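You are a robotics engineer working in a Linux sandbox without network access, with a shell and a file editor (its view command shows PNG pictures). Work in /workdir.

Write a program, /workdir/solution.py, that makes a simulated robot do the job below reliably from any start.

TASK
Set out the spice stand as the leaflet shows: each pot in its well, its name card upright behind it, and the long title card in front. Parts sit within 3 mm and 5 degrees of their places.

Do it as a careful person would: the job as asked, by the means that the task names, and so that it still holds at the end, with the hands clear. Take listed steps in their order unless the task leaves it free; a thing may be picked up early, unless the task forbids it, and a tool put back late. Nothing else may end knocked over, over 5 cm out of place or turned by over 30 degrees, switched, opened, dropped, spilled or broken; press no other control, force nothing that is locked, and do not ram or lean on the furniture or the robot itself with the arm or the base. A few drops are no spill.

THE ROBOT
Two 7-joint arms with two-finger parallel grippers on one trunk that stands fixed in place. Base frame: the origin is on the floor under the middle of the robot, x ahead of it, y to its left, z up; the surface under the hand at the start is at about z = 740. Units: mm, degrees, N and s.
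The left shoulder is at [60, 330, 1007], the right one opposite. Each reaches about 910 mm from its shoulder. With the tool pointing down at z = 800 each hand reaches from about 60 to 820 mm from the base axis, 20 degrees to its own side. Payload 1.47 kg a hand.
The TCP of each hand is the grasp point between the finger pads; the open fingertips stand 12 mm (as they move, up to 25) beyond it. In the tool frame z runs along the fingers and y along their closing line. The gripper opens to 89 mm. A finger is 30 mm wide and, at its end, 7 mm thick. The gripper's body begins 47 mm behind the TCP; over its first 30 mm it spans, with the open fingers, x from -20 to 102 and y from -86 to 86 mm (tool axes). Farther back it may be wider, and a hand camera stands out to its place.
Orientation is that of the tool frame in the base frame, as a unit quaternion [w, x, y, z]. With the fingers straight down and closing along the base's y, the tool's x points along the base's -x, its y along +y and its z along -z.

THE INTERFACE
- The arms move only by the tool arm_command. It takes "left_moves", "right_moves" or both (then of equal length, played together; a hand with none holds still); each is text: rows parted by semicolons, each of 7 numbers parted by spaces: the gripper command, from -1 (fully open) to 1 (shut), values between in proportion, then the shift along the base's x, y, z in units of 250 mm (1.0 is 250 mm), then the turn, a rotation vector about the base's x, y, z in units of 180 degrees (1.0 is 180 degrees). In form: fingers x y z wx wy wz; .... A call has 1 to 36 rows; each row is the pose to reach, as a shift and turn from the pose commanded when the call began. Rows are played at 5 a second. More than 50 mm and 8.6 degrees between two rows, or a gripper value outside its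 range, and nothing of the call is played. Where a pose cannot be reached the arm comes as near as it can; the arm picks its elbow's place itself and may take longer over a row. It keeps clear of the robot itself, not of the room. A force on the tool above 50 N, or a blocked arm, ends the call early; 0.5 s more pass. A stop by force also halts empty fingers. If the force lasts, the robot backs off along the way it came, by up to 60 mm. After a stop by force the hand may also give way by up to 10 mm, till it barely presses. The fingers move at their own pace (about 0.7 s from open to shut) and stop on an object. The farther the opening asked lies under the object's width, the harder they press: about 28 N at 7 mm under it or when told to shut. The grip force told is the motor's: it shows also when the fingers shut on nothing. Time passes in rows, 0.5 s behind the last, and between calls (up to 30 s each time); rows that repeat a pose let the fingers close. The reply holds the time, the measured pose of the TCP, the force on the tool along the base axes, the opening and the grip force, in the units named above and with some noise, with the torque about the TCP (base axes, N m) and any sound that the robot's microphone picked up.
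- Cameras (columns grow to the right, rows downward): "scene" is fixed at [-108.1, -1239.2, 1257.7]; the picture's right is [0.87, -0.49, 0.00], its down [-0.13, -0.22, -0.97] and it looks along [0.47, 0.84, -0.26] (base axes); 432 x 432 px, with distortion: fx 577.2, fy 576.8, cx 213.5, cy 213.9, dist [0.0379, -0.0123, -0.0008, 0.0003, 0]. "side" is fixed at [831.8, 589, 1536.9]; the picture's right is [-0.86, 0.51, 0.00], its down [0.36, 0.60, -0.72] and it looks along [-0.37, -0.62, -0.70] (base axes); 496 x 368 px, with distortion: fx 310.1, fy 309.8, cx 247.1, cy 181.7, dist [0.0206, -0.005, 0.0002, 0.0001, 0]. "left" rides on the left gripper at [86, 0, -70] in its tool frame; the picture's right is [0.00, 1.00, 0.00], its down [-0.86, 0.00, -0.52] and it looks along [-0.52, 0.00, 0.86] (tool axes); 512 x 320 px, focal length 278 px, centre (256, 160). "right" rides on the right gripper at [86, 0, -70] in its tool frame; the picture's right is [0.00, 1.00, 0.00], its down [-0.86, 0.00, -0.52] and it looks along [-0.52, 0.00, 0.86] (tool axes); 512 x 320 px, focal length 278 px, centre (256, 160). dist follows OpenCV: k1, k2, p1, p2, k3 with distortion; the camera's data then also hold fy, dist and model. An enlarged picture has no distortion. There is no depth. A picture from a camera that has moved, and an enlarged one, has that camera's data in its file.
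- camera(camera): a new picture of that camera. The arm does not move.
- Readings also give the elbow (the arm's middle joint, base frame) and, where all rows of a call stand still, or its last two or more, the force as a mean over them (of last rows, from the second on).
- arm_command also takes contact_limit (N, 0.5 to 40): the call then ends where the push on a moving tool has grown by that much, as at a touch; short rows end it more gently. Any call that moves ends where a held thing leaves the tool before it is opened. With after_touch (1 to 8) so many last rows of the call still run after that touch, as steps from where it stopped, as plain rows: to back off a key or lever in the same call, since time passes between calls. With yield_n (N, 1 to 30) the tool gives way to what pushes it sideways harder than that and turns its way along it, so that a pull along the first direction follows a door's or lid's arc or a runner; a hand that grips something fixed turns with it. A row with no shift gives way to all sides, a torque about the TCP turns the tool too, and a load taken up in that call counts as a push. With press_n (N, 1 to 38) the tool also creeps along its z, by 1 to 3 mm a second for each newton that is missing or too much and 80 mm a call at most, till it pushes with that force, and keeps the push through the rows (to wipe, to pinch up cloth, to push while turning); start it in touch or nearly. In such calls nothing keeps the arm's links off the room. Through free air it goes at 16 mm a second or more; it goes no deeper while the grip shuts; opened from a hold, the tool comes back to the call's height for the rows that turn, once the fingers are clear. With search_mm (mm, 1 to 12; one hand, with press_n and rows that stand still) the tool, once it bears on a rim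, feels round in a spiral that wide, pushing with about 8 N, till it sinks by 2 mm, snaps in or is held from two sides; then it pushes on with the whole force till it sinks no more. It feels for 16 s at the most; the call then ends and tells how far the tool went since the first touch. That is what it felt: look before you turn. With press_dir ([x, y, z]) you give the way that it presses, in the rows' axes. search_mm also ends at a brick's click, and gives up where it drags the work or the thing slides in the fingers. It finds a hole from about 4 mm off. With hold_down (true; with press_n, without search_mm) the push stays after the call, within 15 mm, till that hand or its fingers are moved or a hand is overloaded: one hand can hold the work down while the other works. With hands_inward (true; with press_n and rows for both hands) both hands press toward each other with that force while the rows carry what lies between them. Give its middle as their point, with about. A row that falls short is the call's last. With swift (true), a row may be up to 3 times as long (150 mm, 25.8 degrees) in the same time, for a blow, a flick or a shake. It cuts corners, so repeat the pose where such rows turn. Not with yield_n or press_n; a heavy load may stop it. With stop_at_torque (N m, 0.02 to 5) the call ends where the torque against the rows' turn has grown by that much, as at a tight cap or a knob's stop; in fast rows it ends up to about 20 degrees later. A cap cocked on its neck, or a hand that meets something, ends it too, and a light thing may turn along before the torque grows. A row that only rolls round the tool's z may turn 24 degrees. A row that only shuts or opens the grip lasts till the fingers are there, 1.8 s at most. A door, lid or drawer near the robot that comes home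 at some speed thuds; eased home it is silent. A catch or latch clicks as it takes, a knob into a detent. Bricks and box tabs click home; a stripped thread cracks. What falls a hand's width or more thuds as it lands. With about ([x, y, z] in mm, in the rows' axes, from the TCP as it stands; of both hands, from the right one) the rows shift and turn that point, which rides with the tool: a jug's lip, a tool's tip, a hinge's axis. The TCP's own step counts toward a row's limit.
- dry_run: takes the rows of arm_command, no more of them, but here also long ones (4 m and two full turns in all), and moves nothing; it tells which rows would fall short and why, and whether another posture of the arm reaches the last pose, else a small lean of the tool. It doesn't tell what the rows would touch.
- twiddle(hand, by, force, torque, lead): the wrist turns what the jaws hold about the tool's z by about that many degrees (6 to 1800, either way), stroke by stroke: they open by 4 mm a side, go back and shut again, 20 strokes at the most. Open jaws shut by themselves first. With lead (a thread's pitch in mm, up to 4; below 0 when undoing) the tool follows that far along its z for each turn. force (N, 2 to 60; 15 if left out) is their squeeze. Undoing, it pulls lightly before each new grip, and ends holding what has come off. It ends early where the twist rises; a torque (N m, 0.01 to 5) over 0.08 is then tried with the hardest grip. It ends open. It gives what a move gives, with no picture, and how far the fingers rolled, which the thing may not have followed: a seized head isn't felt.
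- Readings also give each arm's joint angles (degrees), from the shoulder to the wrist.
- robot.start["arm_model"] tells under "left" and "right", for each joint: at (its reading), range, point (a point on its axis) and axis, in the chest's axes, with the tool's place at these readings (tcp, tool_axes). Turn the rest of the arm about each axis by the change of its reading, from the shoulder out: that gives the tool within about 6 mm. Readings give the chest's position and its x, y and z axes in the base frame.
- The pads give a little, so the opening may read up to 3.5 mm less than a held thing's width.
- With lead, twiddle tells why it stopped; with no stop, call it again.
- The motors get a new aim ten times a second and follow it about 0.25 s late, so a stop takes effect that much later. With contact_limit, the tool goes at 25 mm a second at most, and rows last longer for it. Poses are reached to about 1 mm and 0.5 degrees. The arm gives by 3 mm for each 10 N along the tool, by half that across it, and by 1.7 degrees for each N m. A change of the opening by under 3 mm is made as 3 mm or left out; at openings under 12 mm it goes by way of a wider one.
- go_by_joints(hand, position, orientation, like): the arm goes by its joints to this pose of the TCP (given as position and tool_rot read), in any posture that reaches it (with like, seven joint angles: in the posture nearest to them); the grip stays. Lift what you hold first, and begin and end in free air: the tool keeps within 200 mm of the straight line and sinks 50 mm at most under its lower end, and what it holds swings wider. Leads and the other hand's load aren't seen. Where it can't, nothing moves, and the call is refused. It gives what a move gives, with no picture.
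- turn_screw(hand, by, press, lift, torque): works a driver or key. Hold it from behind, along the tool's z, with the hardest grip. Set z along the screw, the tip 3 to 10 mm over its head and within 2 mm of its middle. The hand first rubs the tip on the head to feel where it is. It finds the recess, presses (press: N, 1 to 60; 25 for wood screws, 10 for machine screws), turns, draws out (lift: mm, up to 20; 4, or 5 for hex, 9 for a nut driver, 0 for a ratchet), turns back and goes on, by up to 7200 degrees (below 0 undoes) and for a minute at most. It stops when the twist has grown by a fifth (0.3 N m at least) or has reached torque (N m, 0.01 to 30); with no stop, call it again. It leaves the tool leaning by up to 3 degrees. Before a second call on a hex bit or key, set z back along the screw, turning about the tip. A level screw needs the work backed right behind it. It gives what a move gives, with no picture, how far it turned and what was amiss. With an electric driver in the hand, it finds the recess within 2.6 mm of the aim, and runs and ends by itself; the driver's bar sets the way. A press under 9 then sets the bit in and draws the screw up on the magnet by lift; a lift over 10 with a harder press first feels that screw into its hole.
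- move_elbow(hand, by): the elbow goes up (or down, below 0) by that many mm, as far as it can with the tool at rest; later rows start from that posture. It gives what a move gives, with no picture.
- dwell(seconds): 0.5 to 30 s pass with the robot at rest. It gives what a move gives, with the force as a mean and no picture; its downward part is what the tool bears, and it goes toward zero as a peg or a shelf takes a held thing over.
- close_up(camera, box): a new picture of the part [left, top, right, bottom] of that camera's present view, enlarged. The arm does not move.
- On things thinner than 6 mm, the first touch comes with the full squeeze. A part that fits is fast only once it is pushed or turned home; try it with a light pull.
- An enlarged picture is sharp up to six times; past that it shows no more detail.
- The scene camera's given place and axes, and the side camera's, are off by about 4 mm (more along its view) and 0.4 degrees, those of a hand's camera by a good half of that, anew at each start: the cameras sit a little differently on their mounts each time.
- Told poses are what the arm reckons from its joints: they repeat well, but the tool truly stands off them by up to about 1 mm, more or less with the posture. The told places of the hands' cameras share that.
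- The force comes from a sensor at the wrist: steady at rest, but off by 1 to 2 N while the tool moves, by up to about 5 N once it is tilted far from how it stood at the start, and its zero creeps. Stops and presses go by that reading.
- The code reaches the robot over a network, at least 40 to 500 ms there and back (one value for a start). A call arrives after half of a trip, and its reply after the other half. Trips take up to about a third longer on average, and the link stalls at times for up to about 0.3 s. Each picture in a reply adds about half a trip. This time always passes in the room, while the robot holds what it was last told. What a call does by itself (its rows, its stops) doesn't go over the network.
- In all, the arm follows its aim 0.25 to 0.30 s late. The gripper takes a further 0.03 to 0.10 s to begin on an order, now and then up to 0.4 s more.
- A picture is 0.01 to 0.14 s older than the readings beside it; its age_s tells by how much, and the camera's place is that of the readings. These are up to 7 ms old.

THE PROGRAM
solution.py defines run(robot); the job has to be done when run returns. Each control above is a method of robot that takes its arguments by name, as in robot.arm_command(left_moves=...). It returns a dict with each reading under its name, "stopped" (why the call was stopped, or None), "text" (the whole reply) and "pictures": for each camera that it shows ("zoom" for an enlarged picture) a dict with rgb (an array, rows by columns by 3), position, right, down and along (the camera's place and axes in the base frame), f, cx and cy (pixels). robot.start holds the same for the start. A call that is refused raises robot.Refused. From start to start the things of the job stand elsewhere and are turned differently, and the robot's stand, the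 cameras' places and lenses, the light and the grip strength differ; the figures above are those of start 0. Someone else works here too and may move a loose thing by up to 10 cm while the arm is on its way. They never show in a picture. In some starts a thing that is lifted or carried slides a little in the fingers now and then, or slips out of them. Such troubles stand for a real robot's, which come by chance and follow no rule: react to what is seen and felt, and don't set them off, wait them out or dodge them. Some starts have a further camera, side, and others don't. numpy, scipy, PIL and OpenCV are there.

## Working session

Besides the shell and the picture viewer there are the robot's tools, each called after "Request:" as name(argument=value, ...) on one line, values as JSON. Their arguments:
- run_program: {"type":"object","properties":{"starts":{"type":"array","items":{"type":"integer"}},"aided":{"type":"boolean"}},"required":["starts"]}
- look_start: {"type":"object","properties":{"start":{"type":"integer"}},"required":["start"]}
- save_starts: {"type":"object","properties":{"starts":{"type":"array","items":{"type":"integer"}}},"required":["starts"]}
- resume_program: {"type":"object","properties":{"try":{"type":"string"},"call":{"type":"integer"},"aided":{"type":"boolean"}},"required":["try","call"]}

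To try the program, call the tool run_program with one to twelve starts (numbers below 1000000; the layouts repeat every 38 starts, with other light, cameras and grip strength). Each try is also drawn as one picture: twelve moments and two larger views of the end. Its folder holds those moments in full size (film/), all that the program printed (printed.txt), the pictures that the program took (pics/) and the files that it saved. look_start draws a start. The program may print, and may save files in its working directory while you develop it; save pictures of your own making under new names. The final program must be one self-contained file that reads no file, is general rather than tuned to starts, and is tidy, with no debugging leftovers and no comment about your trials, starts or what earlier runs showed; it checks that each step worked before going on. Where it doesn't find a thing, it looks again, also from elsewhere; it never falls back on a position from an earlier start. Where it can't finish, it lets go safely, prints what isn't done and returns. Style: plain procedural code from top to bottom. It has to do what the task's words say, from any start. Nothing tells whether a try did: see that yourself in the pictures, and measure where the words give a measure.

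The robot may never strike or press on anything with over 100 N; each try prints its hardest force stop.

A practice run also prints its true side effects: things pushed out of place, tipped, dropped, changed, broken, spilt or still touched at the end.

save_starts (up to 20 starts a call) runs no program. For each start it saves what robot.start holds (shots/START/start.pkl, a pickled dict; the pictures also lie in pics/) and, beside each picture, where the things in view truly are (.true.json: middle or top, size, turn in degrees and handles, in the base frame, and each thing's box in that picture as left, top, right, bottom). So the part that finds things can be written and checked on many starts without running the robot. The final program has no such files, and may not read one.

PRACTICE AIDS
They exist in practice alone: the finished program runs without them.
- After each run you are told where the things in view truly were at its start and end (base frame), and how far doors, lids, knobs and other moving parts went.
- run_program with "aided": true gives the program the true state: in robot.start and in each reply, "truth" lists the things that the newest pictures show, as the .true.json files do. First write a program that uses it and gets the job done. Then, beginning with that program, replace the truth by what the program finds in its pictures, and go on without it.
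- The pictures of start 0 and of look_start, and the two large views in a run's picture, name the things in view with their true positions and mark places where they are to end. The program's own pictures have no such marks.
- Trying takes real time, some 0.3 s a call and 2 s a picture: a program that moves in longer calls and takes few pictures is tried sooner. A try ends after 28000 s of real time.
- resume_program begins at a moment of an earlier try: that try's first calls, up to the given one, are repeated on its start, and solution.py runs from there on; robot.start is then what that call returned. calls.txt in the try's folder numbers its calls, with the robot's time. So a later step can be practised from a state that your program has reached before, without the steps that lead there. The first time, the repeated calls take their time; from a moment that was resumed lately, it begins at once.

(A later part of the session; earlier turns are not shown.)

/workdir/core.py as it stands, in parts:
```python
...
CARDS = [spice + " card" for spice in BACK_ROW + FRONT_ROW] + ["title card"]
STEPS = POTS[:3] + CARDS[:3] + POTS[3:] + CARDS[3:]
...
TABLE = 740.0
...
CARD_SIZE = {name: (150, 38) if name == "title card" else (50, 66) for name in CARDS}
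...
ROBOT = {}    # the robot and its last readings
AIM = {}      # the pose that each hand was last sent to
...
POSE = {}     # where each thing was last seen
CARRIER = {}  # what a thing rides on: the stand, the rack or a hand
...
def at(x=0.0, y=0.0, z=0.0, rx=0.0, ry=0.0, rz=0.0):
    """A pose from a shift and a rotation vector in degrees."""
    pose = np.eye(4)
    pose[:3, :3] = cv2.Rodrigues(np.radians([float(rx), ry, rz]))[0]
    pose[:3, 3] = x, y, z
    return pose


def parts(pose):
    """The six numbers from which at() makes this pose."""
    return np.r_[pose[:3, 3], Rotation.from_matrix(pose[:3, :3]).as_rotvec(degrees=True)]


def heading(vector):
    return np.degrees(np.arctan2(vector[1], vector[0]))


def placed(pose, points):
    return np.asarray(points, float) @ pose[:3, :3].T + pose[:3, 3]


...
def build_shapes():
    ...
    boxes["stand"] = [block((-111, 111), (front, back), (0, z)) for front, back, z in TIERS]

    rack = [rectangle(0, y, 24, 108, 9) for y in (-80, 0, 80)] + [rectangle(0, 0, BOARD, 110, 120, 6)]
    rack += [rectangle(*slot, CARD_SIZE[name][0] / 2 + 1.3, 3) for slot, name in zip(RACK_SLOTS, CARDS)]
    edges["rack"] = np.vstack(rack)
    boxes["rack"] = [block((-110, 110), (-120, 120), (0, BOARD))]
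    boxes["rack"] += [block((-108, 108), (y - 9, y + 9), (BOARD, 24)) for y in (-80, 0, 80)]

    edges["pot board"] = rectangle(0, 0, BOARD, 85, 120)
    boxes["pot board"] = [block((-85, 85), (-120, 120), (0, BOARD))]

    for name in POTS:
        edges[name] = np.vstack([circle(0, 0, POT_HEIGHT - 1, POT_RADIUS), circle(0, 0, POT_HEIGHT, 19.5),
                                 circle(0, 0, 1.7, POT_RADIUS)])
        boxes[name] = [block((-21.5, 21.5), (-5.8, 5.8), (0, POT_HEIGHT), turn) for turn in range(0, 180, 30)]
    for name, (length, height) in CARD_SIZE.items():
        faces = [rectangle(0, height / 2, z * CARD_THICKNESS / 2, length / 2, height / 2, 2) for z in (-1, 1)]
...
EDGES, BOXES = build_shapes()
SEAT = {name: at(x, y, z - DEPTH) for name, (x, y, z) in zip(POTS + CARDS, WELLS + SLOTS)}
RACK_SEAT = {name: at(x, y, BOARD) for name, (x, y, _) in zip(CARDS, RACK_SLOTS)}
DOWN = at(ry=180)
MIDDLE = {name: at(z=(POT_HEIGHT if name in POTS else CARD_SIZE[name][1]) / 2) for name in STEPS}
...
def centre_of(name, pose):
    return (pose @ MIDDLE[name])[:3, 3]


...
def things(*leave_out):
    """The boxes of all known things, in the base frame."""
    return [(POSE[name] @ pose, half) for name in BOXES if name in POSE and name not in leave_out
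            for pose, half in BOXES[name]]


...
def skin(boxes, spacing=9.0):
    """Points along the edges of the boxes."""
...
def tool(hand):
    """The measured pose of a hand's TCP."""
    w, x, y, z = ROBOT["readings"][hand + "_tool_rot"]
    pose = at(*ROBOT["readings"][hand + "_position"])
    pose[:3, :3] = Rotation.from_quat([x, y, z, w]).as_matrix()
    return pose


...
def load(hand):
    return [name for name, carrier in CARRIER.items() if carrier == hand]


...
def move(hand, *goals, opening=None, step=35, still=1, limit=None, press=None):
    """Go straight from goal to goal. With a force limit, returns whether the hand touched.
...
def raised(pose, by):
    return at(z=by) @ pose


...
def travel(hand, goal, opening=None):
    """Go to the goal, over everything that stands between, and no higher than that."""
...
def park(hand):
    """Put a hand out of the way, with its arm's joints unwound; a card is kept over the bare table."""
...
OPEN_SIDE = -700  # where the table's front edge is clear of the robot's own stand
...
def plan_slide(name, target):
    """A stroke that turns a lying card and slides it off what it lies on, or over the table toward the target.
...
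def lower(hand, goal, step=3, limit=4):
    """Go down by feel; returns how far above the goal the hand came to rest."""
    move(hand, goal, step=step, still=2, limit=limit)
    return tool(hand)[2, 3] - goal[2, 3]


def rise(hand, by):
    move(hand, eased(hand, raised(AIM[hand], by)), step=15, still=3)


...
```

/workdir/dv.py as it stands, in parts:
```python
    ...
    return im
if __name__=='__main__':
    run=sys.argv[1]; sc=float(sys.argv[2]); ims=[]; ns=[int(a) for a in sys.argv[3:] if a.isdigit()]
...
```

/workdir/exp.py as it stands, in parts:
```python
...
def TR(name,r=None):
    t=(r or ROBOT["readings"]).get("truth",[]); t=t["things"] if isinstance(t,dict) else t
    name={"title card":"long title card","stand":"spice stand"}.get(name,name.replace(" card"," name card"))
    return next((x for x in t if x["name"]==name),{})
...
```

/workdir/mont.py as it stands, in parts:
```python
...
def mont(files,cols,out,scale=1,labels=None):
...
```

View /workdir/v/a.png

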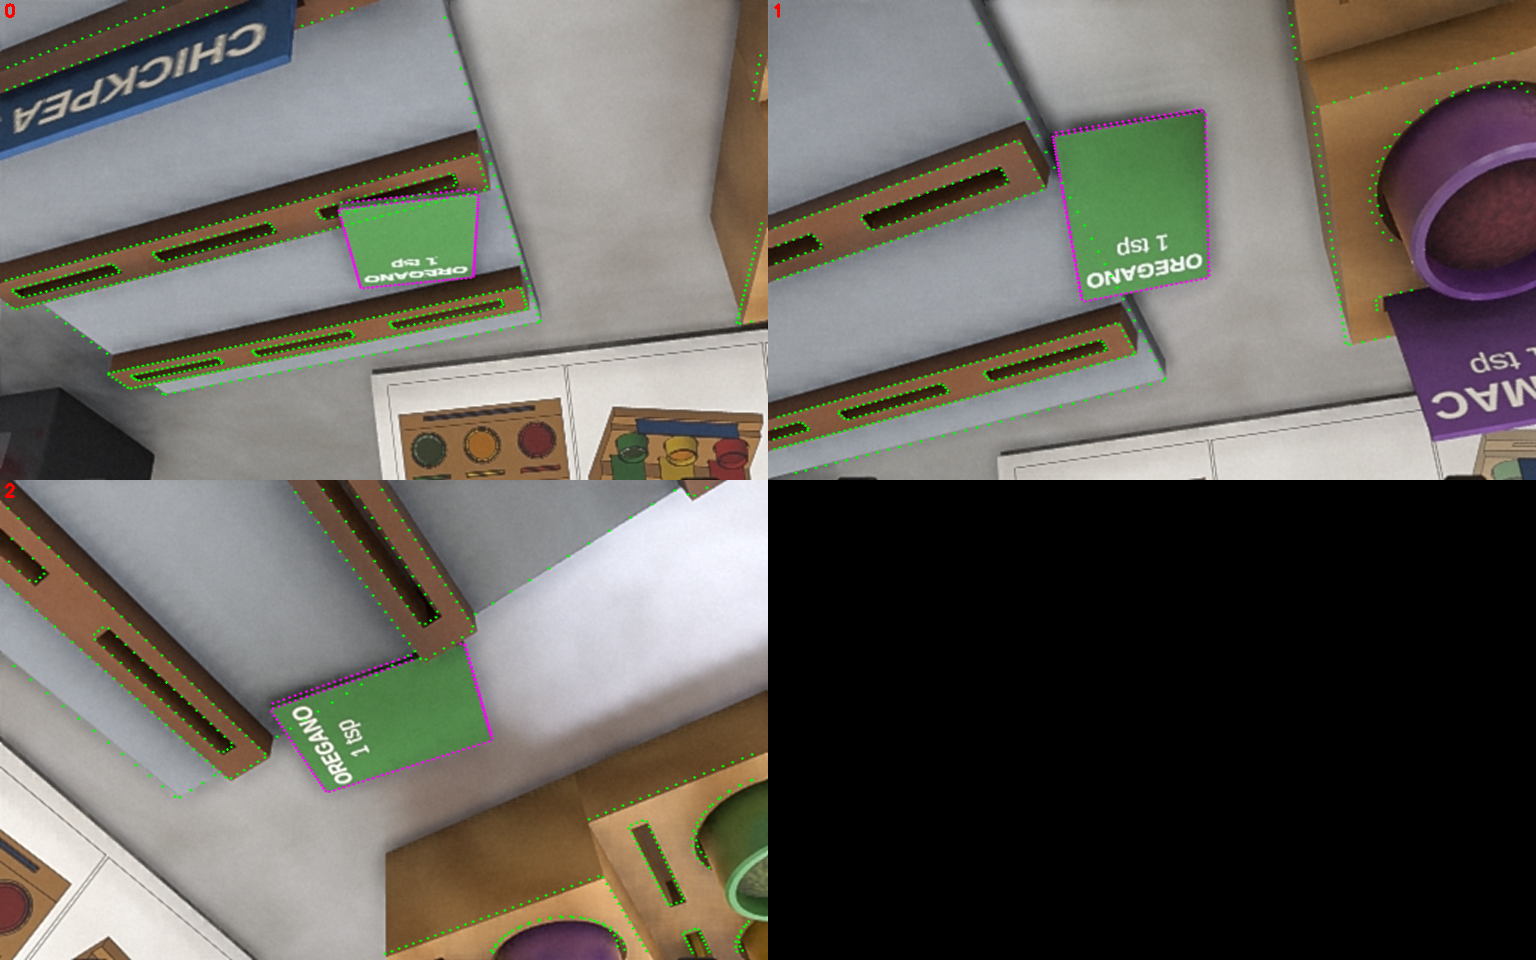

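```bash
cd /workdir; for f in $(grep -l "slipped" runs/*/log.txt 2>/dev/null); do echo "== $f"; grep -n -B2 -A1 "slipped" $f | cut -c1-135 | grep -v "^--" | grep -E "mv|slipped" | cut -c1-100; done 2>/dev/null | tail -120; grep -l slipped runs/*/printed.txt | wc -l; ls runs | wc -l
```

```text
282- 427.2   mv r [ 769. -356.  832.] e [ 0.2  0.1 -0.2] 0.2 sl 23 roll 275 w 2.4 F [-0.  0. -0.] j 
283:Trouble: the paprika card slipped out of the fingers.
310- 476.0   mv r [ 768. -357.  832.] e [-0.  -0.2 -0. ] 0.2 sl 25 roll 275 w 2.4 F [-0.  0. -0.] j 
311- 479.2   mv r [ 768. -357.  924.] e [-0.2 -0.4 -0.6] 0.3 sl 17 roll 276 w 2.4 F [-0. -0. -0.] j 
312:Trouble: the paprika card slipped out of the fingers.
== runs/045_start26/log.txt
307- 395.3   mv r [ 693. -113.  817.] e [0. 0. 0.] 0.0 sl 52 roll 259 w 2.3 F [-0.  0. -0.] j [17 49
308- 396.7   mv r [ 693. -113.  831.] e [0.3 0.  0.7] 0.2 sl 51 roll 259 w 2.3 F [-0.  0. -0.] j [17
309:Trouble: the turmeric card slipped out of the fingers.
== runs/045_start28/log.txt
178- 295.9   mv r [ 657. -199.  817.] e [0. 0. 0.] 0.0 sl 116 roll 256 w 2.3 F [-0.  0.  0.] j [ 9 3
179- 297.6   mv r [ 657. -199.  832.] e [ 0.  0. -0.] 0.2 sl 114 roll 256 w 2.3 F [-0.  0.  0.] j [ 
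180:Trouble: the sumac card slipped out of the fingers.
== runs/045_start37/log.txt
307- 417.0   mv r [ 749. -215.  817.] e [0. 0. 0.] 0.0 sl 29 roll 263 w 2.4 F [ 0. -0.  1.] j [-1 57
308- 418.5   mv r [ 748. -216.  832.] e [-0.1 -0.1  0.1] 0.2 sl 27 roll 263 w 2.4 F [ 0. -0.  0.] j 
309:Trouble: the turmeric card slipped out of the fingers.
== runs/048_start100/log.txt
265- 437.0   mv l [684. 202. 894.] e [-0.1  0.2 -0.5] 0.2 sl 78 roll 72 w 41.2 F [ 0.  0. -0.] j [12
266:Trouble: the oregano pot slipped out of the fingers.
== runs/048_start103/log.txt
175- 258.9   mv r [ 619. -269.  817.] e [0. 0. 0.] 0.0 sl 158 roll 269 w 2.4 F [0. 0. 0.] j [ 4 28  
176- 260.4   mv r [ 619. -269.  832.] e [ 0.1 -0.2 -0.2] 0.2 sl 156 roll 269 w 2.4 F [ 0.  0. -0.] j
177:Trouble: the sumac card slipped out of the fingers.
== runs/048_start108/log.txt
255- 354.3   mv l [742. 312. 809.] e [-0.3  0.3  0.3] 0.1 sl 47 roll 72 w 44.5 F [-0. -0. -1.] j [ 1
257:Trouble: the oregano pot slipped out of the fingers.
== runs/048_start110/log.txt
204- 295.9   mv l [624. 257. 840.] e [-0.2 -0.2  0.7] 0.2 sl 157 roll 68 w 44.8 F [ 0.  0. -1.] j [ 
205:Trouble: the paprika pot slipped out of the fingers.
== runs/051_start210/log.txt
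157- 234.6   mv r [ 756. -219.  832.] e [-0.   0.2  0.4] 0.1 sl 21 roll 269 w 2.3 F [ 0.  0. -0.] j 
158- 236.7   mv r [ 755. -219.  914.] e [ 0.2 -0.4  1.7] 0.4 sl 14 roll 269 w 2.3 F [ 0.  0. -0.] j 
159:Trouble: the pepper card slipped out of the fingers.
== runs/054_start301/log.txt
195- 314.9   mv r [ 640. -205.  817.] e [0. 0. 0.] 0.0 sl 132 roll 265 w 2.3 F [-0.  0. -0.] j [ 6 3
196- 316.6   mv r [ 640. -205.  832.] e [0.2 0.  0. ] 0.1 sl 130 roll 265 w 2.3 F [ 0.  0. -0.] j [ 
197:Trouble: the sumac card slipped out of the fingers.
== runs/054_start302/log.txt
70- 146.1   mv l [609. 120. 809.] e [ 0.3 -0.1  0.1] 0.3 sl 142 roll 72 w 44.9 F [ 0. -0. -0.] j [13
72:Trouble: the pepper pot slipped out of the fingers.
== runs/054_start305/log.txt
47- 103.6   mv l [696. 343. 809.] e [ 0.5  0.3 -0. ] 0.0 sl 94 roll 70 w 44.8 F [-0. -0. -1.] j [-4 
49:Trouble: the salt pot slipped out of the fingers.
== runs/054_start306/log.txt
121- 216.5   mv r [ 609. -210.  814.] e [0. 0. 0.] 0.0 sl 187 roll 269 w 2.4 F [-0. -0. -0.] j [-14 
122- 218.2   mv r [ 609. -210.  829.] e [-0.1 -0.2 -0.1] 0.1 sl 186 roll 268 w 2.4 F [-0. -0. -0.] j
123:Trouble: the salt card slipped out of the fingers.
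== runs/054_start308/log.txt
347- 478.1   mv r [ 668. -225.  817.] e [0. 0. 0.] 0.0 sl 105 roll 250 w 2.3 F [-0.  0. -0.] j [ 4 3
348- 479.6   mv r [ 668. -225.  832.] e [0.  0.1 0.1] 0.2 sl 103 roll 250 w 2.3 F [-0.  0. -0.] j [ 
349:Trouble: the oregano card slipped out of the fingers.
== runs/054_start309/log.txt
227- 366.1   mv l [659. 235. 869.] e [-0.3 -0.   0.1] 0.2 sl 114 roll 69 w 44.8 F [-0.  0. -0.] j [-
228:Trouble: the paprika pot slipped out of the fingers.
== runs/059_start10/log.txt
50- 119.5   mv l [670. 254. 869.] e [0.6 0.4 0. ] 0.1 sl 108 roll 68 w 44.5 F [-0.  0. -1.] j [ 0 32
51:Trouble: the salt pot slipped out of the fingers.
== runs/059_start6/log.txt
152- 252.7   mv r [ 769. -219.  816.] e [0. 0. 0.] 0.0 sl 23 roll 269 w 2.4 F [ 1.  0. -0.] j [-3 60
153- 254.3   mv r [ 770. -219.  831.] e [-0.1 -0.3 -0.1] 0.2 sl 21 roll 268 w 2.4 F [ 0.  0. -0.] j 
154:Trouble: the pepper card slipped out of the fingers.
== runs/060_start10/log.txt
150- 266.2   mv r [ 768. -297.  816.] e [0. 0. 0.] 0.0 sl 21 roll 270 w 2.4 F [ 0. -0.  0.] j [-6 60
151- 268.1   mv r [ 768. -298.  831.] e [-0.3 -0.4  0.4] 0.2 sl 20 roll 269 w 2.4 F [ 0.  0. -0.] j 
152:Trouble: the pepper card slipped out of the fingers.
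== runs/060_start4/log.txt
307- 459.1   mv l [749. 173. 809.] e [ 0.5 -0.  -0.3] 0.2 sl 31 roll 44 w 44.5 F [-1.  0. -0.] j [ 3
309:Trouble: the oregano pot slipped out of the fingers.
== runs/060_start6/log.txt
151- 252.5   mv r [ 770. -219.  816.] e [0. 0. 0.] 0.0 sl 22 roll 269 w 2.4 F [ 0.  0. -0.] j [-3 61
152- 254.1   mv r [ 770. -219.  830.] e [0.1 0.5 0.5] 0.2 sl 20 roll 268 w 2.4 F [ 0.  0. -0.] j [-3
153:Trouble: the pepper card slipped out of the fingers.
== runs/060_start9/log.txt
440- 669.4   mv r [ 607. -294.  817.] e [0. 0. 0.] 0.0 sl 173 roll 264 w 2.3 F [0. 0. 1.] j [-4 26  
441- 670.7   mv r [ 607. -294.  832.] e [-0.1 -0.1 -0.1] 0.0 sl 171 roll 264 w 2.3 F [0. 0. 0.] j [-
442:Trouble: the oregano card slipped out of the fingers.
== runs/061_start13/log.txt
64- 103.7   mv l [546. 217. 809.] e [0.1 0.2 0.2] 0.1 sl 232 roll 65 w 44.4 F [ 0. -0. -1.] j [-1 18
66:Trouble: the pepper pot slipped out of the fingers.
325- 484.1   mv r [ 167. -680.  755.] e [-0.   0.7 -0.4] 0.2 sl 300 roll 217 w 2.4 F [-0. -1. -0.] j
326- 486.8   mv r [ 167. -679.  954.] e [-0.6  0.7 -0.1] 0.2 sl 379 roll 189 w 2.4 F [-0. -1. -0.] j
327:Trouble: the sumac card slipped out of the fingers.
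== runs/061_start14/log.txt
48- 114.0   mv l [689. 209. 809.] e [ 0.1 -0.2 -0.1] 0.1 sl 96 roll 52 w 44.4 F [ 0. -0. -0.] j [ 1 
50:Trouble: the salt pot slipped out of the fingers.
== runs/062_start25/log.txt
122- 205.1   mv r [ 692. -372.  817.] e [0. 0. 0.] 0.0 sl 79 roll 283 w 2.4 F [-0.  0. -0.] j [-12  
123- 206.8   mv r [ 691. -372.  832.] e [-0.  -0.2  0.1] 0.2 sl 78 roll 283 w 2.4 F [-0.  0. -0.] j 
124:Trouble: the salt card slipped out of the fingers.
== runs/062_start28/log.txt
97- 168.9   mv l [745. 358. 808.] e [-0.2  0.3  0.5] 0.1 sl 45 roll 68 w 44.7 F [ 0. -0. -1.] j [-7 
99:Trouble: the sumac pot slipped out of the fingers.
151- 265.6   mv r [ 654. -276.  815.] e [0. 0. 0.] 0.0 sl 131 roll 274 w 2.3 F [-0.  1. -0.] j [-16 
152- 267.2   mv r [ 654. -276.  830.] e [0.4 0.1 0.5] 0.2 sl 130 roll 273 w 2.3 F [-1.  1. -1.] j [-
153:Trouble: the salt card slipped out of the fingers.
329- 574.3   mv l [588. 332. 809.] e [-0.2 -0.5  0. ] 0.1 sl 201 roll 71 w 44.5 F [ 1. -1. -1.] j [-
331:Trouble: the turmeric pot slipped out of the fingers.
== runs/062_start31/log.txt
96- 161.2   mv l [749. 189. 809.] e [-0.   0.3 -0.1] 0.1 sl 48 roll 66 w 44.7 F [-0.  0. -1.] j [10 
98:Trouble: the sumac pot slipped out of the fingers.
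== runs/062_start33/log.txt
596- 836.2   mv r [ 216. -697.  756.] e [-0.   1.1 -0.3] 0.1 sl 270 roll 214 w 2.5 F [ 2. -2.  1.] j
597- 838.9   mv r [ 217. -696.  955.] e [-0.5  0.2 -0.1] 0.2 sl 341 roll 188 w 2.5 F [ 2. -2.  1.] j
598:Trouble: the oregano card slipped out of the fingers.
== runs/063_start37/log.txt
458- 642.0   mv r [ 588. -287.  802.] e [0. 0. 0.] 0.0 sl 192 roll 265 w 2.4 F [ 0. -0.  1.] j [-4 2
459- 643.5   mv r [ 588. -288.  817.] e [-0.2 -0.  -0.2] 0.1 sl 191 roll 265 w 2.4 F [ 0. -0.  0.] j
460:Trouble: the title card slipped out of the fingers.
491- 702.3   mv r [ 589. -288.  802.] e [0. 0. 0.] 0.0 sl 191 roll 265 w 2.4 F [ 0. -0.  1.] j [-21 
492- 703.8   mv r [ 588. -288.  817.] e [-0.2 -0.3 -0.1] 0.2 sl 190 roll 265 w 2.4 F [ 0. -1.  1.] j
493:Trouble: the title card slipped out of the fingers.
== runs/067_start427/log.txt
210- 316.9   mv r [ 606. -367.  832.] e [-0.4  0.5 -0.4] 0.2 sl 171 roll 272 w 2.3 F [ 0. -0. -1.] j
211- 318.9   mv r [ 606. -367.  916.] e [ 0.2 -0.1  0.5] 0.2 sl 152 roll 272 w 2.3 F [ 0.  0. -1.] j
212:Trouble: the sumac card slipped out of the fingers.
== runs/067_start434/log.txt
327- 442.4   mv r [ 694. -149.  817.] e [0. 0. 0.] 0.0 sl 62 roll 259 w 2.5 F [ 0.  0. -0.] j [13 47
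328- 443.8   mv r [ 694. -149.  832.] e [-0.4 -0.2  0.1] 0.1 sl 60 roll 259 w 2.5 F [-0. -0. -0.] j 
329:Trouble: the turmeric card slipped out of the fingers.
44
243
```

```bash
cd /workdir; cp -r src src_v7pre; cat > h1.py <<'EOF'
"""offline: random landings, planner iterated with a crude settle model"""
from dv import *
from scipy.optimize import linprog
import os,random
def layouts():
    L={}
    for r in sorted(glob.glob('runs/06[0-3]_start*')):
        s=int(r.split('start')[1])%38
        f=sorted(glob.glob(r+'/v0[12]*.pkl'))
        if not f: continue
        d=pickle.load(open(f[-1],'rb'))
        if all(k in d['POSE'] for k in ('stand','rack','pot board')): L[s]={k:d['POSE'][k] for k in ('stand','rack','pot board')}
    return L
def height(pts,name):
    h=np.full(len(pts),TABLE)
    for P,half in things(name):
        l=(np.c_[pts,np.full(len(pts),P[2,3])]-P[:3,3])@P[:3,:3]
        ins=(np.abs(l[:,:2])<half[:2]).all(1); h[ins]=np.maximum(h[ins],P[2,3]+half[2])
    return h
def settle(name,x,y,yaw):
    Lh,Hh=CARD_SIZE[name]
    uv=np.array(list(itertools.product(np.linspace(-Lh/2,Lh/2,int(Lh/2)),np.linspace(-Hh/2,Hh/2,int(Hh/2)))))
    g=np.zeros(2)
    for _ in range(2):
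        w=uv/np.sqrt(1+g**2)
        pts=placed(at(x,y,rz=yaw),np.c_[w,0*w[:,0]])[:,:2]; h=height(pts,name)
        if h.max()>TABLE+25: return None
        r=linprog([1,0,0],-np.c_[np.ones(len(w)),w],-h,bounds=[(None,None)]*3)
        z,g=r.x[0],r.x[1:]
    if norm(g)>0.7: return None
    ex=np.array([1,0,g[0]]); n=np.array([-g[0],-g[1],1]); ex/=norm(ex); n/=norm(n); ez=np.cross(n,ex)
    P=np.eye(4); P[:3,:3]=np.c_[ex,np.cross(ez,ex),ez]; P[:3,3]=n*1.15
    return at(x,y,z,rz=yaw)@P@inv(MIDDLE[name])
def scene(rng,L):
    s=rng.choice(list(L)); POSE.clear(); CARRIER.clear(); POSE.update(L[s])
    k=rng.choice(7,p=[.155]*6+[.07]); name=CARDS[k]; order=list(rng.permutation(6))+[6]
    for n in STEPS[:STEPS.index(name)]: POSE[n]=POSE['stand']@SEAT[n]; CARRIER[n]='stand'
    for j in range(k+1,7): POSE[CARDS[j]]=POSE['rack']@RACK_SEAT[CARDS[order[j]]]; CARRIER[CARDS[j]]='rack'
    own=POSE['rack']@RACK_SEAT[CARDS[order[k]]]
    while True:
        to=(POSE['stand']@SEAT[name]-own)[:2,3]; to/=norm(to)
        xy=own[:2,3]+to*rng.exponential(30)+rng.normal(0,12,2)+own[:2,1]*rng.normal(0,30)
        yaw=heading(own[:,0])+180*rng.integers(2)+(rng.normal(0,15) if rng.uniform()<0.7 else rng.uniform(0,180))
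        P=settle(name,*xy,yaw)
        if P is not None: break
    POSE[name]=P; return s,name
def play(name,rng,verbose=False):
    ROBOT['edge']=190.; tp=np.array([290,OPEN_SIDE,TABLE]); track=[POSE[name]]
    for i in range(12):
        if norm(centre_of(name,POSE[name])-tp+(40,0,0))<75: return 'ok',track
        try: op,start,turned,end=plan_slide(name,tp)
        except Trouble: return 'noroom',track
        P=end@inv(start)@POSE[name]; c=centre_of(name,P); yaw=heading(P[:,0])
        if verbose: print(' op %d'%op,start[:3,3].round(),'turn %d'%parts(inv(start)@turned)[5],end[:3,3].round())
        way=(end-turned)[:3,3]; way/=norm(way)
        skew=(heading(way)-yaw+45)%90-45
        back=way*3
        for t in range(60):
            k=1-t/60
            c2=c-back*k-(1-k)*(end-turned)[:3,3]*0.3
            Q=settle(name,*(c2[:2]+rng.normal(0,1,2)),yaw+skew*k*rng.uniform(0.3,1)+rng.normal(0,2))
            if Q is not None: break
        if Q is None: return 'model',track
        POSE[name]=Q; track.append(Q)
    return 'loop',track
def sketch(name,track):
    im=np.full((480,500,3),255,np.uint8); f=lambda p:np.c_[(350-p[:,1])/2.2,(950-p[:,0])/1.7*1.7/2.2].astype(np.int32)
    for P,h in things(name): cv2.polylines(im,[cv2.convexHull(f(skin([(P,h)],999)))],True,(120,120,120))
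    for i,P in enumerate(track): cv2.polylines(im,[cv2.convexHull(f(placed(P,skin(BOXES[name],999))))],True,(0,0,255) if i==0 else (200,0,0))
    return im[:400]
if __name__=='__main__':
    L=layouts(); a,b=int(sys.argv[1]),int(sys.argv[2]); res=[]; ims=[]; lab=[]; t0=time.time(); ns=[]
    for seed in range(a,b):
        rng=np.random.default_rng(seed); s,name=scene(rng,L)
        r,track=play(name,rng,b-a==1); res.append(r); ns.append(len(track)-1)
        if r!='ok' or b-a==1 or len(track)>6: ims.append(sketch(name,track)); lab.append('%d %s %s %d'%(seed,name[:4],r,len(track)-1))
    from collections import Counter
    print(len(L),Counter(res),'strokes',Counter(n for n,r in zip(ns,res) if r=='ok'),'%.0f s'%(time.time()-t0)); print(lab)
    if ims: mont(ims[:12],4,'/workdir/v/h%s.png'%(sys.argv[3] if len(sys.argv)>3 else ''),1,lab[:12])
EOF
cat mont.py; (OMP_NUM_THREADS=1 timeout 550 python3 h1.py 0 40 a & OMP_NUM_THREADS=1 timeout 550 python3 h1.py 40 80 b; wait)
```

```text
import sys,cv2,numpy as np
def mont(files,cols,out,scale=1,labels=None):
    ims=[cv2.imread(f) if isinstance(f,str) else f for f in files]
    h=max(i.shape[0] for i in ims);w=max(i.shape[1] for i in ims)
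    rows=(len(ims)+cols-1)//cols
    M=np.zeros((rows*h,cols*w,3),np.uint8)
    for k,i in enumerate(ims):
        i=i.copy()
        if labels: cv2.putText(i,str(labels[k]),(4,16),0,0.55,(0,0,255),2)
        M[k//cols*h:k//cols*h+i.shape[0],k%cols*w:k%cols*w+i.shape[1]]=i
    if scale!=1: M=cv2.resize(M,None,fx=scale,fy=scale,interpolation=cv2.INTER_CUBIC if scale>1 else cv2.INTER_AREA)
    cv2.imwrite(out,M)
if __name__=='__main__':
    mont(sys.argv[4:],int(sys.argv[2]),sys.argv[1],float(sys.argv[3]),[f.split('/')[-1] for f in sys.argv[4:]])
38 Counter({'ok': 24, 'noroom': 12, 'loop': 3, 'model': 1}) strokes Counter({3: 13, 4: 7, 2: 1, 5: 1, 8: 1, 7: 1}) 324 s
['0 pepp loop 12', '1 titl loop 12', '3 pepp noroom 0', '5 oreg noroom 0', '7 oreg noroom 0', '8 titl loop 12', '10 pepp noroom 0', '12 titl noroom 1', '17 pepp noroom 0', '21 papr noroom 0', '24 suma noroom 0', '28 oreg noroom 0', '29 papr ok 8', '30 suma ok 7', '31 salt noroom 0', '35 suma model 0', '37 turm noroom 1', '39 papr noroom 0']
38 Counter({'ok': 23, 'noroom': 14, 'loop': 2, 'model': 1}) strokes Counter({3: 11, 4: 8, 5: 2, 8: 1, 10: 1}) 367 s
['41 turm ok 8', '42 suma noroom 0', '43 salt noroom 0', '44 pepp noroom 0', '47 turm noroom 0', '51 pepp model 2', '53 turm noroom 0', '56 salt loop 12', '58 oreg noroom 1', '59 oreg noroom 0', '60 salt noroom 0', '68 oreg noroom 0', '69 papr noroom 1', '70 turm noroom 3', '73 pepp noroom 0', '74 papr ok 10', '76 titl loop 12', '78 oreg noroom 1', '79 salt noroom 3']
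```

```bash
cd /workdir; for f in x8.py x9.py x10.py x12.py x13.py x14.py; do echo "== $f"; cat $f | cut -c1-200; done; python3 - <<'EOF'
from h1 import *
L=layouts()
print(np.array([[s,*L[s]['rack'][:2,3],heading(L[s]['rack'][:,0]),*L[s]['stand'][:2,3],heading(L[s]['stand'][:,0])] for s in sorted(L)]).round().astype(int).tolist())
EOF
```

```text
== x8.py

import random
def run(robot):
    ROBOT.update(robot=robot, readings=robot.start)
    for hand in SHOULDER:
        AIM[hand], OPENING[hand], MOUNT[hand] = tool(hand), FULLY_OPEN, at()
    survey(); persist(draw_stand_near); park("left")
    rnd=random.Random()
    for name in CARDS:
        try:
            take(name)
        except Trouble as t:
            print(name,"take",t); continue
        _, seat = plan_seat(name, POSE["stand"], inv(POSE[name]) @ tool("right"), things(name))
        real=robot.arm_command; st={"n":0}
        class P:
            Refused=robot.Refused
            def __getattr__(s,k): return getattr(robot,k)
            def arm_command(s,**k):
                st["n"]+=1
                rows=k["right_moves"].split(";")
                if st["n"]==2:
                    i=rnd.randrange(0,max(1,len(rows)-2)); st["i"]=(i,len(rows))
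                    rows=[r if j<i else "0.7 "+r.split(" ",1)[1] for j,r in enumerate(rows)]
                    st["p"]=(POSE[name][:3,3]+250*np.array(rows[i].split()[1:4],float)).round()
                return real(right_moves=";".join(rows))
        ROBOT["robot"]=P()
        try: travel("right", eased("right", seating(name, seat, HOVER)))
        except Trouble as t: pass
        ROBOT["robot"]=robot; OPENING["right"]=14
        CARRIER.pop(name,None); POSE.pop(name,None)
        rise("right",60)
        r=robot.dwell(seconds=2); t=TR(name,r) or TR(name,robot.camera(camera="right")) or TR(name,robot.camera(camera="scene"))
        print(name,st.get("i"),st.get("p"),"->",t.get("centre"),"tilt",t.get("tilt"),"in stand",placed(inv(POSE["stand"]),t["centre"]).round() if t else "")
    for v,_ in overviews("right",POSE["stand"][:2,3]+(0,-120)): break
== x9.py
def show(tag,name="salt card"):
    r=ROBOT["robot"].dwell(seconds=0.5); t=TR(name,r) or TR(name,ROBOT["robot"].camera(camera="right")) or TR(name,ROBOT["robot"].camera(camera="scene"))
    print(tag,t.get("centre"),t.get("yaw"),t.get("tilt"),t.get("foot_top_z"),"tcp",tool("right")[:3,3].round(1),"F",r["right_wrist_force"]); return t
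def run(robot):
    restore(robot); name="salt card"; h="right"
    take(name)
    goal=at(490,40,742.5,rz=-90)@at(rx=20)
    travel(h, raised(goal,10)@inv(POSE[name])@tool(h)); move(h, goal@inv(POSE[name])@tool(h),step=4)
    set_fingers(h,50) if CARRIER.pop(name) else 0
    POSE.pop(name); move(h, AIM[h]@at(z=-60),step=15)
    t=show("laid")
    c=np.array(t["centre"],float)
    R=POSE["stand"]; loc=placed(inv(R),c); W=40
    # pad of the near finger at local y
    def padpose(y,z): return R@at(loc[0],y,z)@at(y=W/2)@DOWN@at(z=-fingertip(W))
    y0=loc[1]-33-6
    travel(h, padpose(y0,20),W); move(h,padpose(y0,5),step=5)
    move(h,padpose(y0,-0.8),step=1,still=4); show("table"); dz=(tool(h)-padpose(y0,0))[2,3]-0.4; print("dz",dz,"w",width(h))
    return_pose=None
    move(h,padpose(y0,dz+0.6),step=1,still=0)
    move(h,padpose(-96-66-3,dz+0.6),step=3,still=2); show("near wall")
    move(h,padpose(-96-66+2,dz+0.6),step=1,still=2); show("at wall"); print(TR("stand"))
    for k,angs in enumerate(((2,4,6,8,10),(13,16,20,24),(28,32,36,40),(45,50,55,60,65))):
        goals=[padpose(-96-66*np.cos(np.radians(a))+2+a/10,dz+0.6+66*np.sin(np.radians(a))*0.97) for a in angs]
        move(h,*goals,step=3,still=1); show("arc %d"%angs[-1])
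    move(h,padpose(-96+6-3,dz+0.6+58),step=2,still=2); show("up")
== x10.py
def run(robot):
    restore(robot); ROBOT["home"]=at(609,111,740,rz=-94)
    LOST["sumac card"]=at(636,-146,831)
    for name in STEPS[5:7]:
        persist(set_part,name)
    print("done",[ (n,TR(n).get("centre"),TR(n).get("tilt")) for n in ("sumac card",)])
== x12.py
def run(robot):
    restore(robot); ROBOT["home"]=at(685,74,740,rz=87); CARRIER.pop("pepper card",None)
    LOST["pepper card"]=POSE.pop("pepper card"); print(TR("pepper card"))
    regroup(); print(TR("pepper card"))
    persist(set_part,"pepper card")
    print("done",[ (n,TR(n).get("centre"),TR(n).get("tilt")) for n in ("pepper card",)])
== x13.py
def T(n="salt card"): 
    r=ROBOT["robot"].camera(camera="right"); t=TR(n,r); print("   card",t.get("centre"),t.get("yaw"),t.get("tilt"), "F",ROBOT["readings"]["right_wrist_force"], tool("right")[:3,3].round(1)); return t
def up(by):
    try: rise("right", by)
    except Trouble as e: print(e, tool("right")[:3,3], ROBOT["readings"]["text"][-300:])
def stroke(start, goal, n, f=4, op=14):
    travel("right", raised(start, 25), op)
    print("short",lower("right", raised(start,-8), 2, 3))
    move("right", still=4, press=f); T(n)
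    dz=(tool("right")-start)[2,3]
    move("right", raised(goal,dz), step=6, still=2, press=f)
    t=T(n)
    up(60)
    return t
def run(robot):
    restore(robot); ROBOT["home"]=POSE["stand"]; CARRIER.pop("salt card",None); POSE.pop("salt card",None)
    park("left")
    tip=DOWN@at(z=-24.4)
    n="oregano card"
    take(n)
    travel("right", at(400,-250,748,rz=-90)@at(rx=15)@inv(POSE[n])@tool("right"))
    let_go(n); lose(n); set_fingers("right",60); rise("right",90); t=T(n)
    a=at(*t["centre"][:2],742.3,rz=0)@tip
    t=stroke(a, at(0,-100,0)@a,n)
    a=at(*t["centre"][:2],742.3,rz=0)@tip
    t=stroke(a, at(*t["centre"][:2],742.3,rz=-60)@tip,n)
    a=at(*t["centre"][:2],742.3,rz=0)@at(ry=15)@tip
    t=stroke(a, at(0,60,0)@a,n,4,0)
    a=at(*t["centre"][:2],740,rz=t["yaw"]+90)@DOWN@at(z=-fingertip(55))
    t=stroke(a, at(*60*a[:3,1])@a,n,2,55)
== x14.py
def run(robot):
    restore(robot); ROBOT["home"]=POSE["stand"]; CARRIER.pop("salt card",None); POSE.pop("salt card",None)
    LOST["salt card"]=at(610,-203,851,rz=-95)
    set_part("salt card")
    print("done",TR("salt card"))
[[0, 628, -265, -93, 590, 3, -86], [1, 686, -216, -86, 589, 67, -93], [2, 616, -130, -95, 579, 114, -90], [3, 667, -318, -85, 569, -68, -88], [4, 656, -296, -99, 621, -39, -90], [5, 686, -247, -84, 582, 30, -91], [6, 693, -214, -90, 594, 55, -84], [7, 686, -320, -92, 609, -42, -85], [8, 686, -201, -85, 605, 69, -93], [9, 605, -367, -92, 584, -91, -86], [10, 690, -289, -93, 636, -35, -95], [11, 604, -348, -93, 578, -97, -94], [12, 664, -302, -101, 619, -36, -84], [13, 629, -233, -86, 616, 22, -90], [14, 663, -340, -87, 596, -75, -94], [15, 678, -282, -89, 609, -35, -95], [16, 621, -226, -85, 583, 76, -88], [17, 692, -300, -86, 568, -25, 3], [18, 621, -266, -87, 619, 10, -97], [19, 634, -174, -93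, 575, 109, -94], [20, 677, -228, -83, 569, 79, 86], [21, 670, -190, -88, 566, 89, -84], [22, 636, -137, -87, 592, 104, -89], [23, 672, -313, -81, 600, -35, -88], [24, 617, -275, -87, 618, 3, -92], [25, 682, -299, -82, 574, -24, -92], [26, 625, -197, -81, 595, 64, -90], [27, 619, -269, -86, 630, 11, -98], [28, 658, -198, -93, 582, 52, -86], [29, 637, -251, -97, 603, 17, -87], [30, 656, -284, -91, 630, -24, -97], [31, 672, -342, -101, 582, -69, -91], [32, 687, -137, -95, 576, 122, -94], [33, 684, -203, -83, 569, 68, -92], [34, 626, -194, -91, 594, 58, -94], [35, 640, -204, -86, 548, 107, -79], [36, 671, -364, -96, 592, -72, -91], [37, 669, -287, -90, 599, -43, -97]]
```

View /workdir/start0/pics/000_side.png

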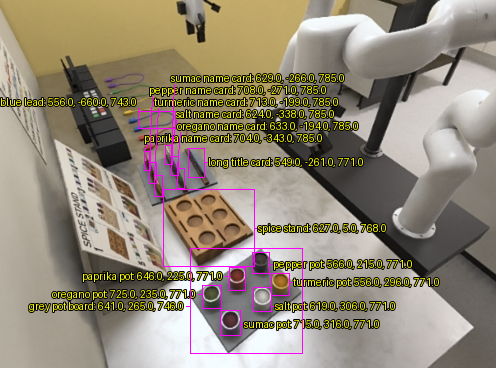

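```bash
cd /workdir; for d in $(grep -l "def stroke(start" runs/*/solution.py | xargs -n1 dirname); do echo "== $d"; sed -n '/^def run(robot):/h;//!H;$!d;x;p' $d/solution.py | cut -c1-160; cut -c1-140 $d/printed.txt | head -30; done; python3 - <<'EOF'
import json,glob
for f in sorted(glob.glob('shots/*/pics/000_side.true.json'))[:1]:
    d=json.load(open(f)); d=d['things'] if isinstance(d,dict) else d
    for x in d: print(x)
EOF
```

```text
== runs/055_start306
def run(robot):
    import sys
    out=sys.stdout; sys.stdout=open("log.txt","w")
    try: _x(robot)
    except Exception: print(_tb.format_exc()[-600:])
    finally:
        sys.stdout.close(); sys.stdout=out
        print("".join(l for l in open("log.txt") if not l.lstrip()[:1].isdigit()))
short 12.300000000000068
clock: 239.0 left_position: [560.1, 479.6, 1019.8] left_tool_rot: [0.001, -0.609, 0.793, 0.0] left_wrist_force: [-0.3, -0.3, -0.6] left_mean
   card [645.0, -199.0, 760.0] -101.0 101 F [0.1, 0.2, 0.3] [ 636.4 -288.3  773.7]
   card [645.0, -199.0, 760.0] -101.0 101 F [0.1, 0.3, -0.2] [ 636.6 -288.3  863.9]
short 31.000000000000114
clock: 253.3 left_position: [560.1, 479.5, 1019.7] left_tool_rot: [0.001, -0.609, 0.793, 0.0] left_wrist_force: [-0.2, 0.0, -0.6] left_mean 
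   card [469.0, -196.0, 765.0] -105.0 70 F [3.0, -0.3, 4.2] [ 426.5 -189.6  781.1]
   card [461.0, -194.0, 763.0] -104.0 73 F [0.1, 0.3, -0.1] [ 424.8 -188.5  868.9]
short 32.90000000000009
clock: 285.4 left_position: [560.0, 479.6, 1019.7] left_tool_rot: [0.002, -0.609, 0.793, -0.001] left_wrist_force: [0.0, -0.3, -0.8] left_me
   card [445.0, -233.0, 762.0] -102.0 75 F [0.4, 2.6, 3.6] [ 299.9 -680.3  765.2]
   card [445.0, -233.0, 762.0] -102.0 75 F [0.2, 0.3, 0.1] [ 300.  -680.3  854.3]
True [ 183.5 -700.4  753.6] [-0.8, -0.2, -0.1] [-32.0, 14.3, -36.6, 144.9, 19.8, 24.9, 4.3]
   card [445.0, -233.0, 762.0] -102.0 75 F [0.2, 0.2, -0.2] [ 168.4 -700.   883.5]

== runs/056_start306
def run(robot):
    import sys
    out=sys.stdout; sys.stdout=open("log.txt","w")
    try: _x(robot)
    except Exception: print(_tb.format_exc()[-600:])
    finally:
        sys.stdout.close(); sys.stdout=out
        print("".join(l for l in open("log.txt") if not l.lstrip()[:1].isdigit()))
short 12.0
   card [646.0, -190.0, 760.0] -103.0 101 F [0.1, 0.2, 0.6] [ 652.5 -189.7  788.4]
   card [646.0, -190.0, 760.0] -103.0 101 F [-1.3, -0.3, 4.3] [ 653.  -189.5  788.1]
   card [645.0, -202.0, 760.0] -100.0 101 F [1.2, 2.1, 3.5] [ 649.2 -218.9  788.1]
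   card [644.0, -202.0, 760.0] -100.0 101 F [0.1, 0.1, -0.1] [ 648.3 -219.9  846.1]
short 11.300000000000068
   card [644.0, -202.0, 760.0] -100.0 101 F [0.3, 0.2, 0.4] [ 654.5 -202.4  787.7]
   card [645.0, -202.0, 760.0] -100.0 101 F [-0.6, -0.6, 6.8] [ 655.3 -202.   787.1]
   card [643.0, -210.0, 760.0] -99.0 102 F [1.9, 3.6, 7.5] [ 653.5 -227.8  786.5]
(a, at(-3,-30,0)@a,"salt card",8)
  File "solution.py", line 1602, in stroke
    rise("right", 60)
    ~~~~^^^^^^^^^^^^^
  File "solution.py", line 1038, in rise
    move(hand, eased(hand, raised(AIM[hand], by)), step=15, still=3)
    ~~~~^^^^^^^^^^^^^^^^^^^^^^^^^^^^^^^^^^^^^^^^^^^^^^^^^^^^^^^^^^^^
  File "solution.py", line 1498, in g
    r = f(*a, **k)
  File "solution.py", line 1498, in g
    r = f(*a, **k)
  File "solution.py", line 593, in move
    raise Trouble("the %s arm was stopped: %s" % (hand, stopped or "it fell short"))
<run_path>.Trouble: the right arm was stopped: it fell short


== runs/057_start306
def run(robot):
    import sys
    out=sys.stdout; sys.stdout=open("log.txt","w")
    try: _x(robot)
    except Exception: print(_tb.format_exc()[-600:])
    finally:
        sys.stdout.close(); sys.stdout=out
        print("".join(l for l in open("log.txt") if not l.lstrip()[:1].isdigit()))
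   card [375.0, -250.0, 741.0] -89.0 90 F [0.5, 0.1, -0.3] [ 383.3 -249.8  900.6]
short 9.100000000000023
   card [376.0, -249.0, 741.0] -89.0 90 F [-1.4, 0.0, 4.9] [ 375.9 -249.8  767.6]
   card [401.0, -345.0, 741.0] 164.0 90 F [0.1, -0.4, 5.3] [ 374.8 -350.5  767.4]
short 8.800000000000068
   card [401.0, -347.0, 741.0] 163.0 90 F [-0.9, 0.4, 3.4] [ 401.4 -345.1  767.5]
   card [406.0, -338.0, 741.0] -162.0 90 F [0.1, -0.3, 3.6] [ 401.1 -345.6  767.5]
short 11.831409838546847
   card [406.0, -338.0, 741.0] -162.0 90 F [-0.5, 0.9, 4.5] [ 412.2 -338.3  769.5]
   card [385.0, -257.0, 741.0] -99.0 90 F [-0.6, -0.9, 3.7] [ 411.9 -278.1  768.2]
short 8.152941176470563
   card [384.0, -257.0, 741.0] -99.0 90 F [-0.1, -0.2, 3.4] [ 384.6 -256.8  762. ]
   card [393.0, -200.0, 741.0] -99.0 90 F [-0.6, -0.8, 2.6] [ 394.6 -198.1  761.9]

{'name': 'spice stand', 'centre': [627.0, 5.0, 768.0], 'size': [222.0, 192.0, 56.0], 'yaw': -86.0, 'tilt': 0, 'foot_top_z': [740.0, 796.0], 'box': [163, 189, 254, 266]}
{'name': 'paprika pot', 'centre': [646.0, 225.0, 771.0], 'size': [45.0, 45.0, 38.0], 'yaw': -83.0, 'tilt': 0, 'foot_top_z': [752.0, 790.0], 'box': [229, 267, 245, 290]}
{'name': 'paprika name card', 'centre': [704.0, -343.0, 785.0], 'size': [50.0, 2.0, 66.0], 'yaw': -94.0, 'tilt': 0, 'foot_top_z': [752.0, 818.0], 'box': [144, 151, 150, 170]}
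{'name': 'turmeric pot', 'centre': [556.0, 296.0, 771.0], 'size': [45.0, 45.0, 38.0], 'yaw': -83.0, 'tilt': 0, 'foot_top_z': [752.0, 790.0], 'box': [271, 273, 289, 295]}
{'name': 'turmeric name card', 'centre': [713.0, -199.0, 785.0], 'size': [50.0, 2.0, 66.0], 'yaw': -94.0, 'tilt': 0, 'foot_top_z': [752.0, 818.0], 'box': [154, 175, 162, 196]}
{'name': 'oregano pot', 'centre': [725.0, 235.0, 771.0], 'size': [45.0, 45.0, 38.0], 'yaw': -83.0, 'tilt': 0, 'foot_top_z': [752.0, 790.0], 'box': [202, 285, 221, 308]}
{'name': 'oregano name card', 'centre': [633.0, -194.0, 785.0], 'size': [50.0, 2.0, 66.0], 'yaw': -94.0, 'tilt': 0, 'foot_top_z': [752.0, 818.0], 'box': [177, 168, 184, 188]}
{'name': 'salt pot', 'centre': [619.0, 306.0, 771.0], 'size': [45.0, 45.0, 38.0], 'yaw': -83.0, 'tilt': 0, 'foot_top_z': [752.0, 790.0], 'box': [253, 287, 271, 311]}
{'name': 'salt name card', 'centre': [624.0, -338.0, 785.0], 'size': [50.0, 2.0, 66.0], 'yaw': -94.0, 'tilt': 0, 'foot_top_z': [752.0, 818.0], 'box': [165, 145, 172, 164]}
{'name': 'pepper pot', 'centre': [566.0, 215.0, 771.0], 'size': [45.0, 45.0, 38.0], 'yaw': -83.0, 'tilt': 0, 'foot_top_z': [752.0, 790.0], 'box': [252, 252, 269, 273]}
{'name': 'pepper name card', 'centre': [708.0, -271.0, 785.0], 'size': [50.0, 2.0, 66.0], 'yaw': -94.0, 'tilt': 0, 'foot_top_z': [752.0, 818.0], 'box': [149, 162, 156, 183]}
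{'name': 'sumac pot', 'centre': [715.0, 316.0, 771.0], 'size': [45.0, 45.0, 38.0], 'yaw': -83.0, 'tilt': 0, 'foot_top_z': [752.0, 790.0], 'box': [220, 310, 240, 335]}
{'name': 'sumac name card', 'centre': [629.0, -266.0, 785.0], 'size': [50.0, 2.0, 66.0], 'yaw': -94.0, 'tilt': 0, 'foot_top_z': [752.0, 818.0], 'box': [171, 156, 178, 175]}
{'name': 'long title card', 'centre': [549.0, -261.0, 771.0], 'size': [150.0, 2.0, 38.0], 'yaw': -94.0, 'tilt': 0, 'foot_top_z': [752.0, 790.0], 'box': [188, 148, 204, 177]}
{'name': 'grey pot board', 'centre': [641.0, 265.0, 746.0], 'size': [170.0, 240.0, 12.0], 'yaw': -83.0, 'tilt': 0, 'foot_top_z': [740.0, 752.0], 'box': [190, 248, 302, 353]}
{'name': 'blue lead', 'centre': [556.0, -660.0, 743.0], 'corners': [[642.0, -698.0, 747.0], [642.0, -623.0, 747.0], [513.0, -612.0, 742.0], [519.0, -710.0, 742.0]], 'top_z': 747.0, 'box': [138, 111, 175, 128]}
```

```bash
cd /workdir; cat > x15.py <<'EOF'
N="paprika card"
def T(tag):
    r=ROBOT["robot"].camera(camera="right"); t=TR(N,r) or TR(N,ROBOT["robot"].camera(camera="scene"))
    print(tag,"card",t.get("centre"),t.get("yaw"),t.get("tilt"), "F",ROBOT["readings"]["right_wrist_force"], tool("right")[:3,3].round(1)); return t
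def stroke(tag,start, shift, f=4, op=0):
    travel("right", raised(start, 40), op)
    lower("right", raised(start,-15), 2, 3)
    move("right", still=4, press=f); T(tag+" pressed")
    a=AIM["right"]=tool("right")
    for k in (1,2):
        move("right", at(*shift)@AIM["right"], step=3, still=0, press=f); t=T(tag+" moved")
    AIM["right"]=tool("right")
    rise("right",50)
    return t
def run(robot):
    restore(robot); ROBOT["home"]=POSE["stand"]; CARRIER.pop(N,None); POSE.pop(N,None)
    park("left"); t=T("start")
    R=POSE["rack"]; ex,ey=R[:3,0],R[:3,1]
    def P(c,rz=0,tilt=0): return at(*c,rz=heading(ex)+rz)@at(ry=tilt)@DOWN@at(z=-24.4)
    c=np.array(t["centre"],float)
    t=stroke("centre 4N",P(c+(0,0,3),180),12*ex,4)
    c=np.array(t["centre"],float)
    t=stroke("centre 1.5N",P(c+(0,0,3),180),-12*ex,1.5)
    c=np.array(t["centre"],float)
    t=stroke("foot 4N",P(c+20*ey,180),12*ex,4)
    c=np.array(t["centre"],float)
    t=stroke("centre 12N",P(c+(0,0,3),180),-12*ex,12)
    c=np.array(t["centre"],float)
    t=stroke("open 4N",P(c+(0,0,3),180),12*ex,4,20)
    c=np.array(t["centre"],float)
    t=stroke("across 4N",P(c+(0,0,3),180),6*ey,4,0)
EOF
python3 exp.py 067_start430 42 x15.py; grep -n close_up runs/066_start430/calls.txt | tail -14
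```

```text
90:90 186.9 s close_up
110:110 218.0 s close_up
130:130 248.4 s close_up
210:210 392.9 s close_up
212:212 402.0 s close_up
214:214 413.2 s close_up
227:227 464.7 s close_up
229:229 471.5 s close_up
238:238 497.2 s close_up
240:240 505.0 s close_up
249:249 529.4 s close_up
251:251 536.4 s close_up
260:260 560.3 s close_up
262:262 568.0 s close_up
```

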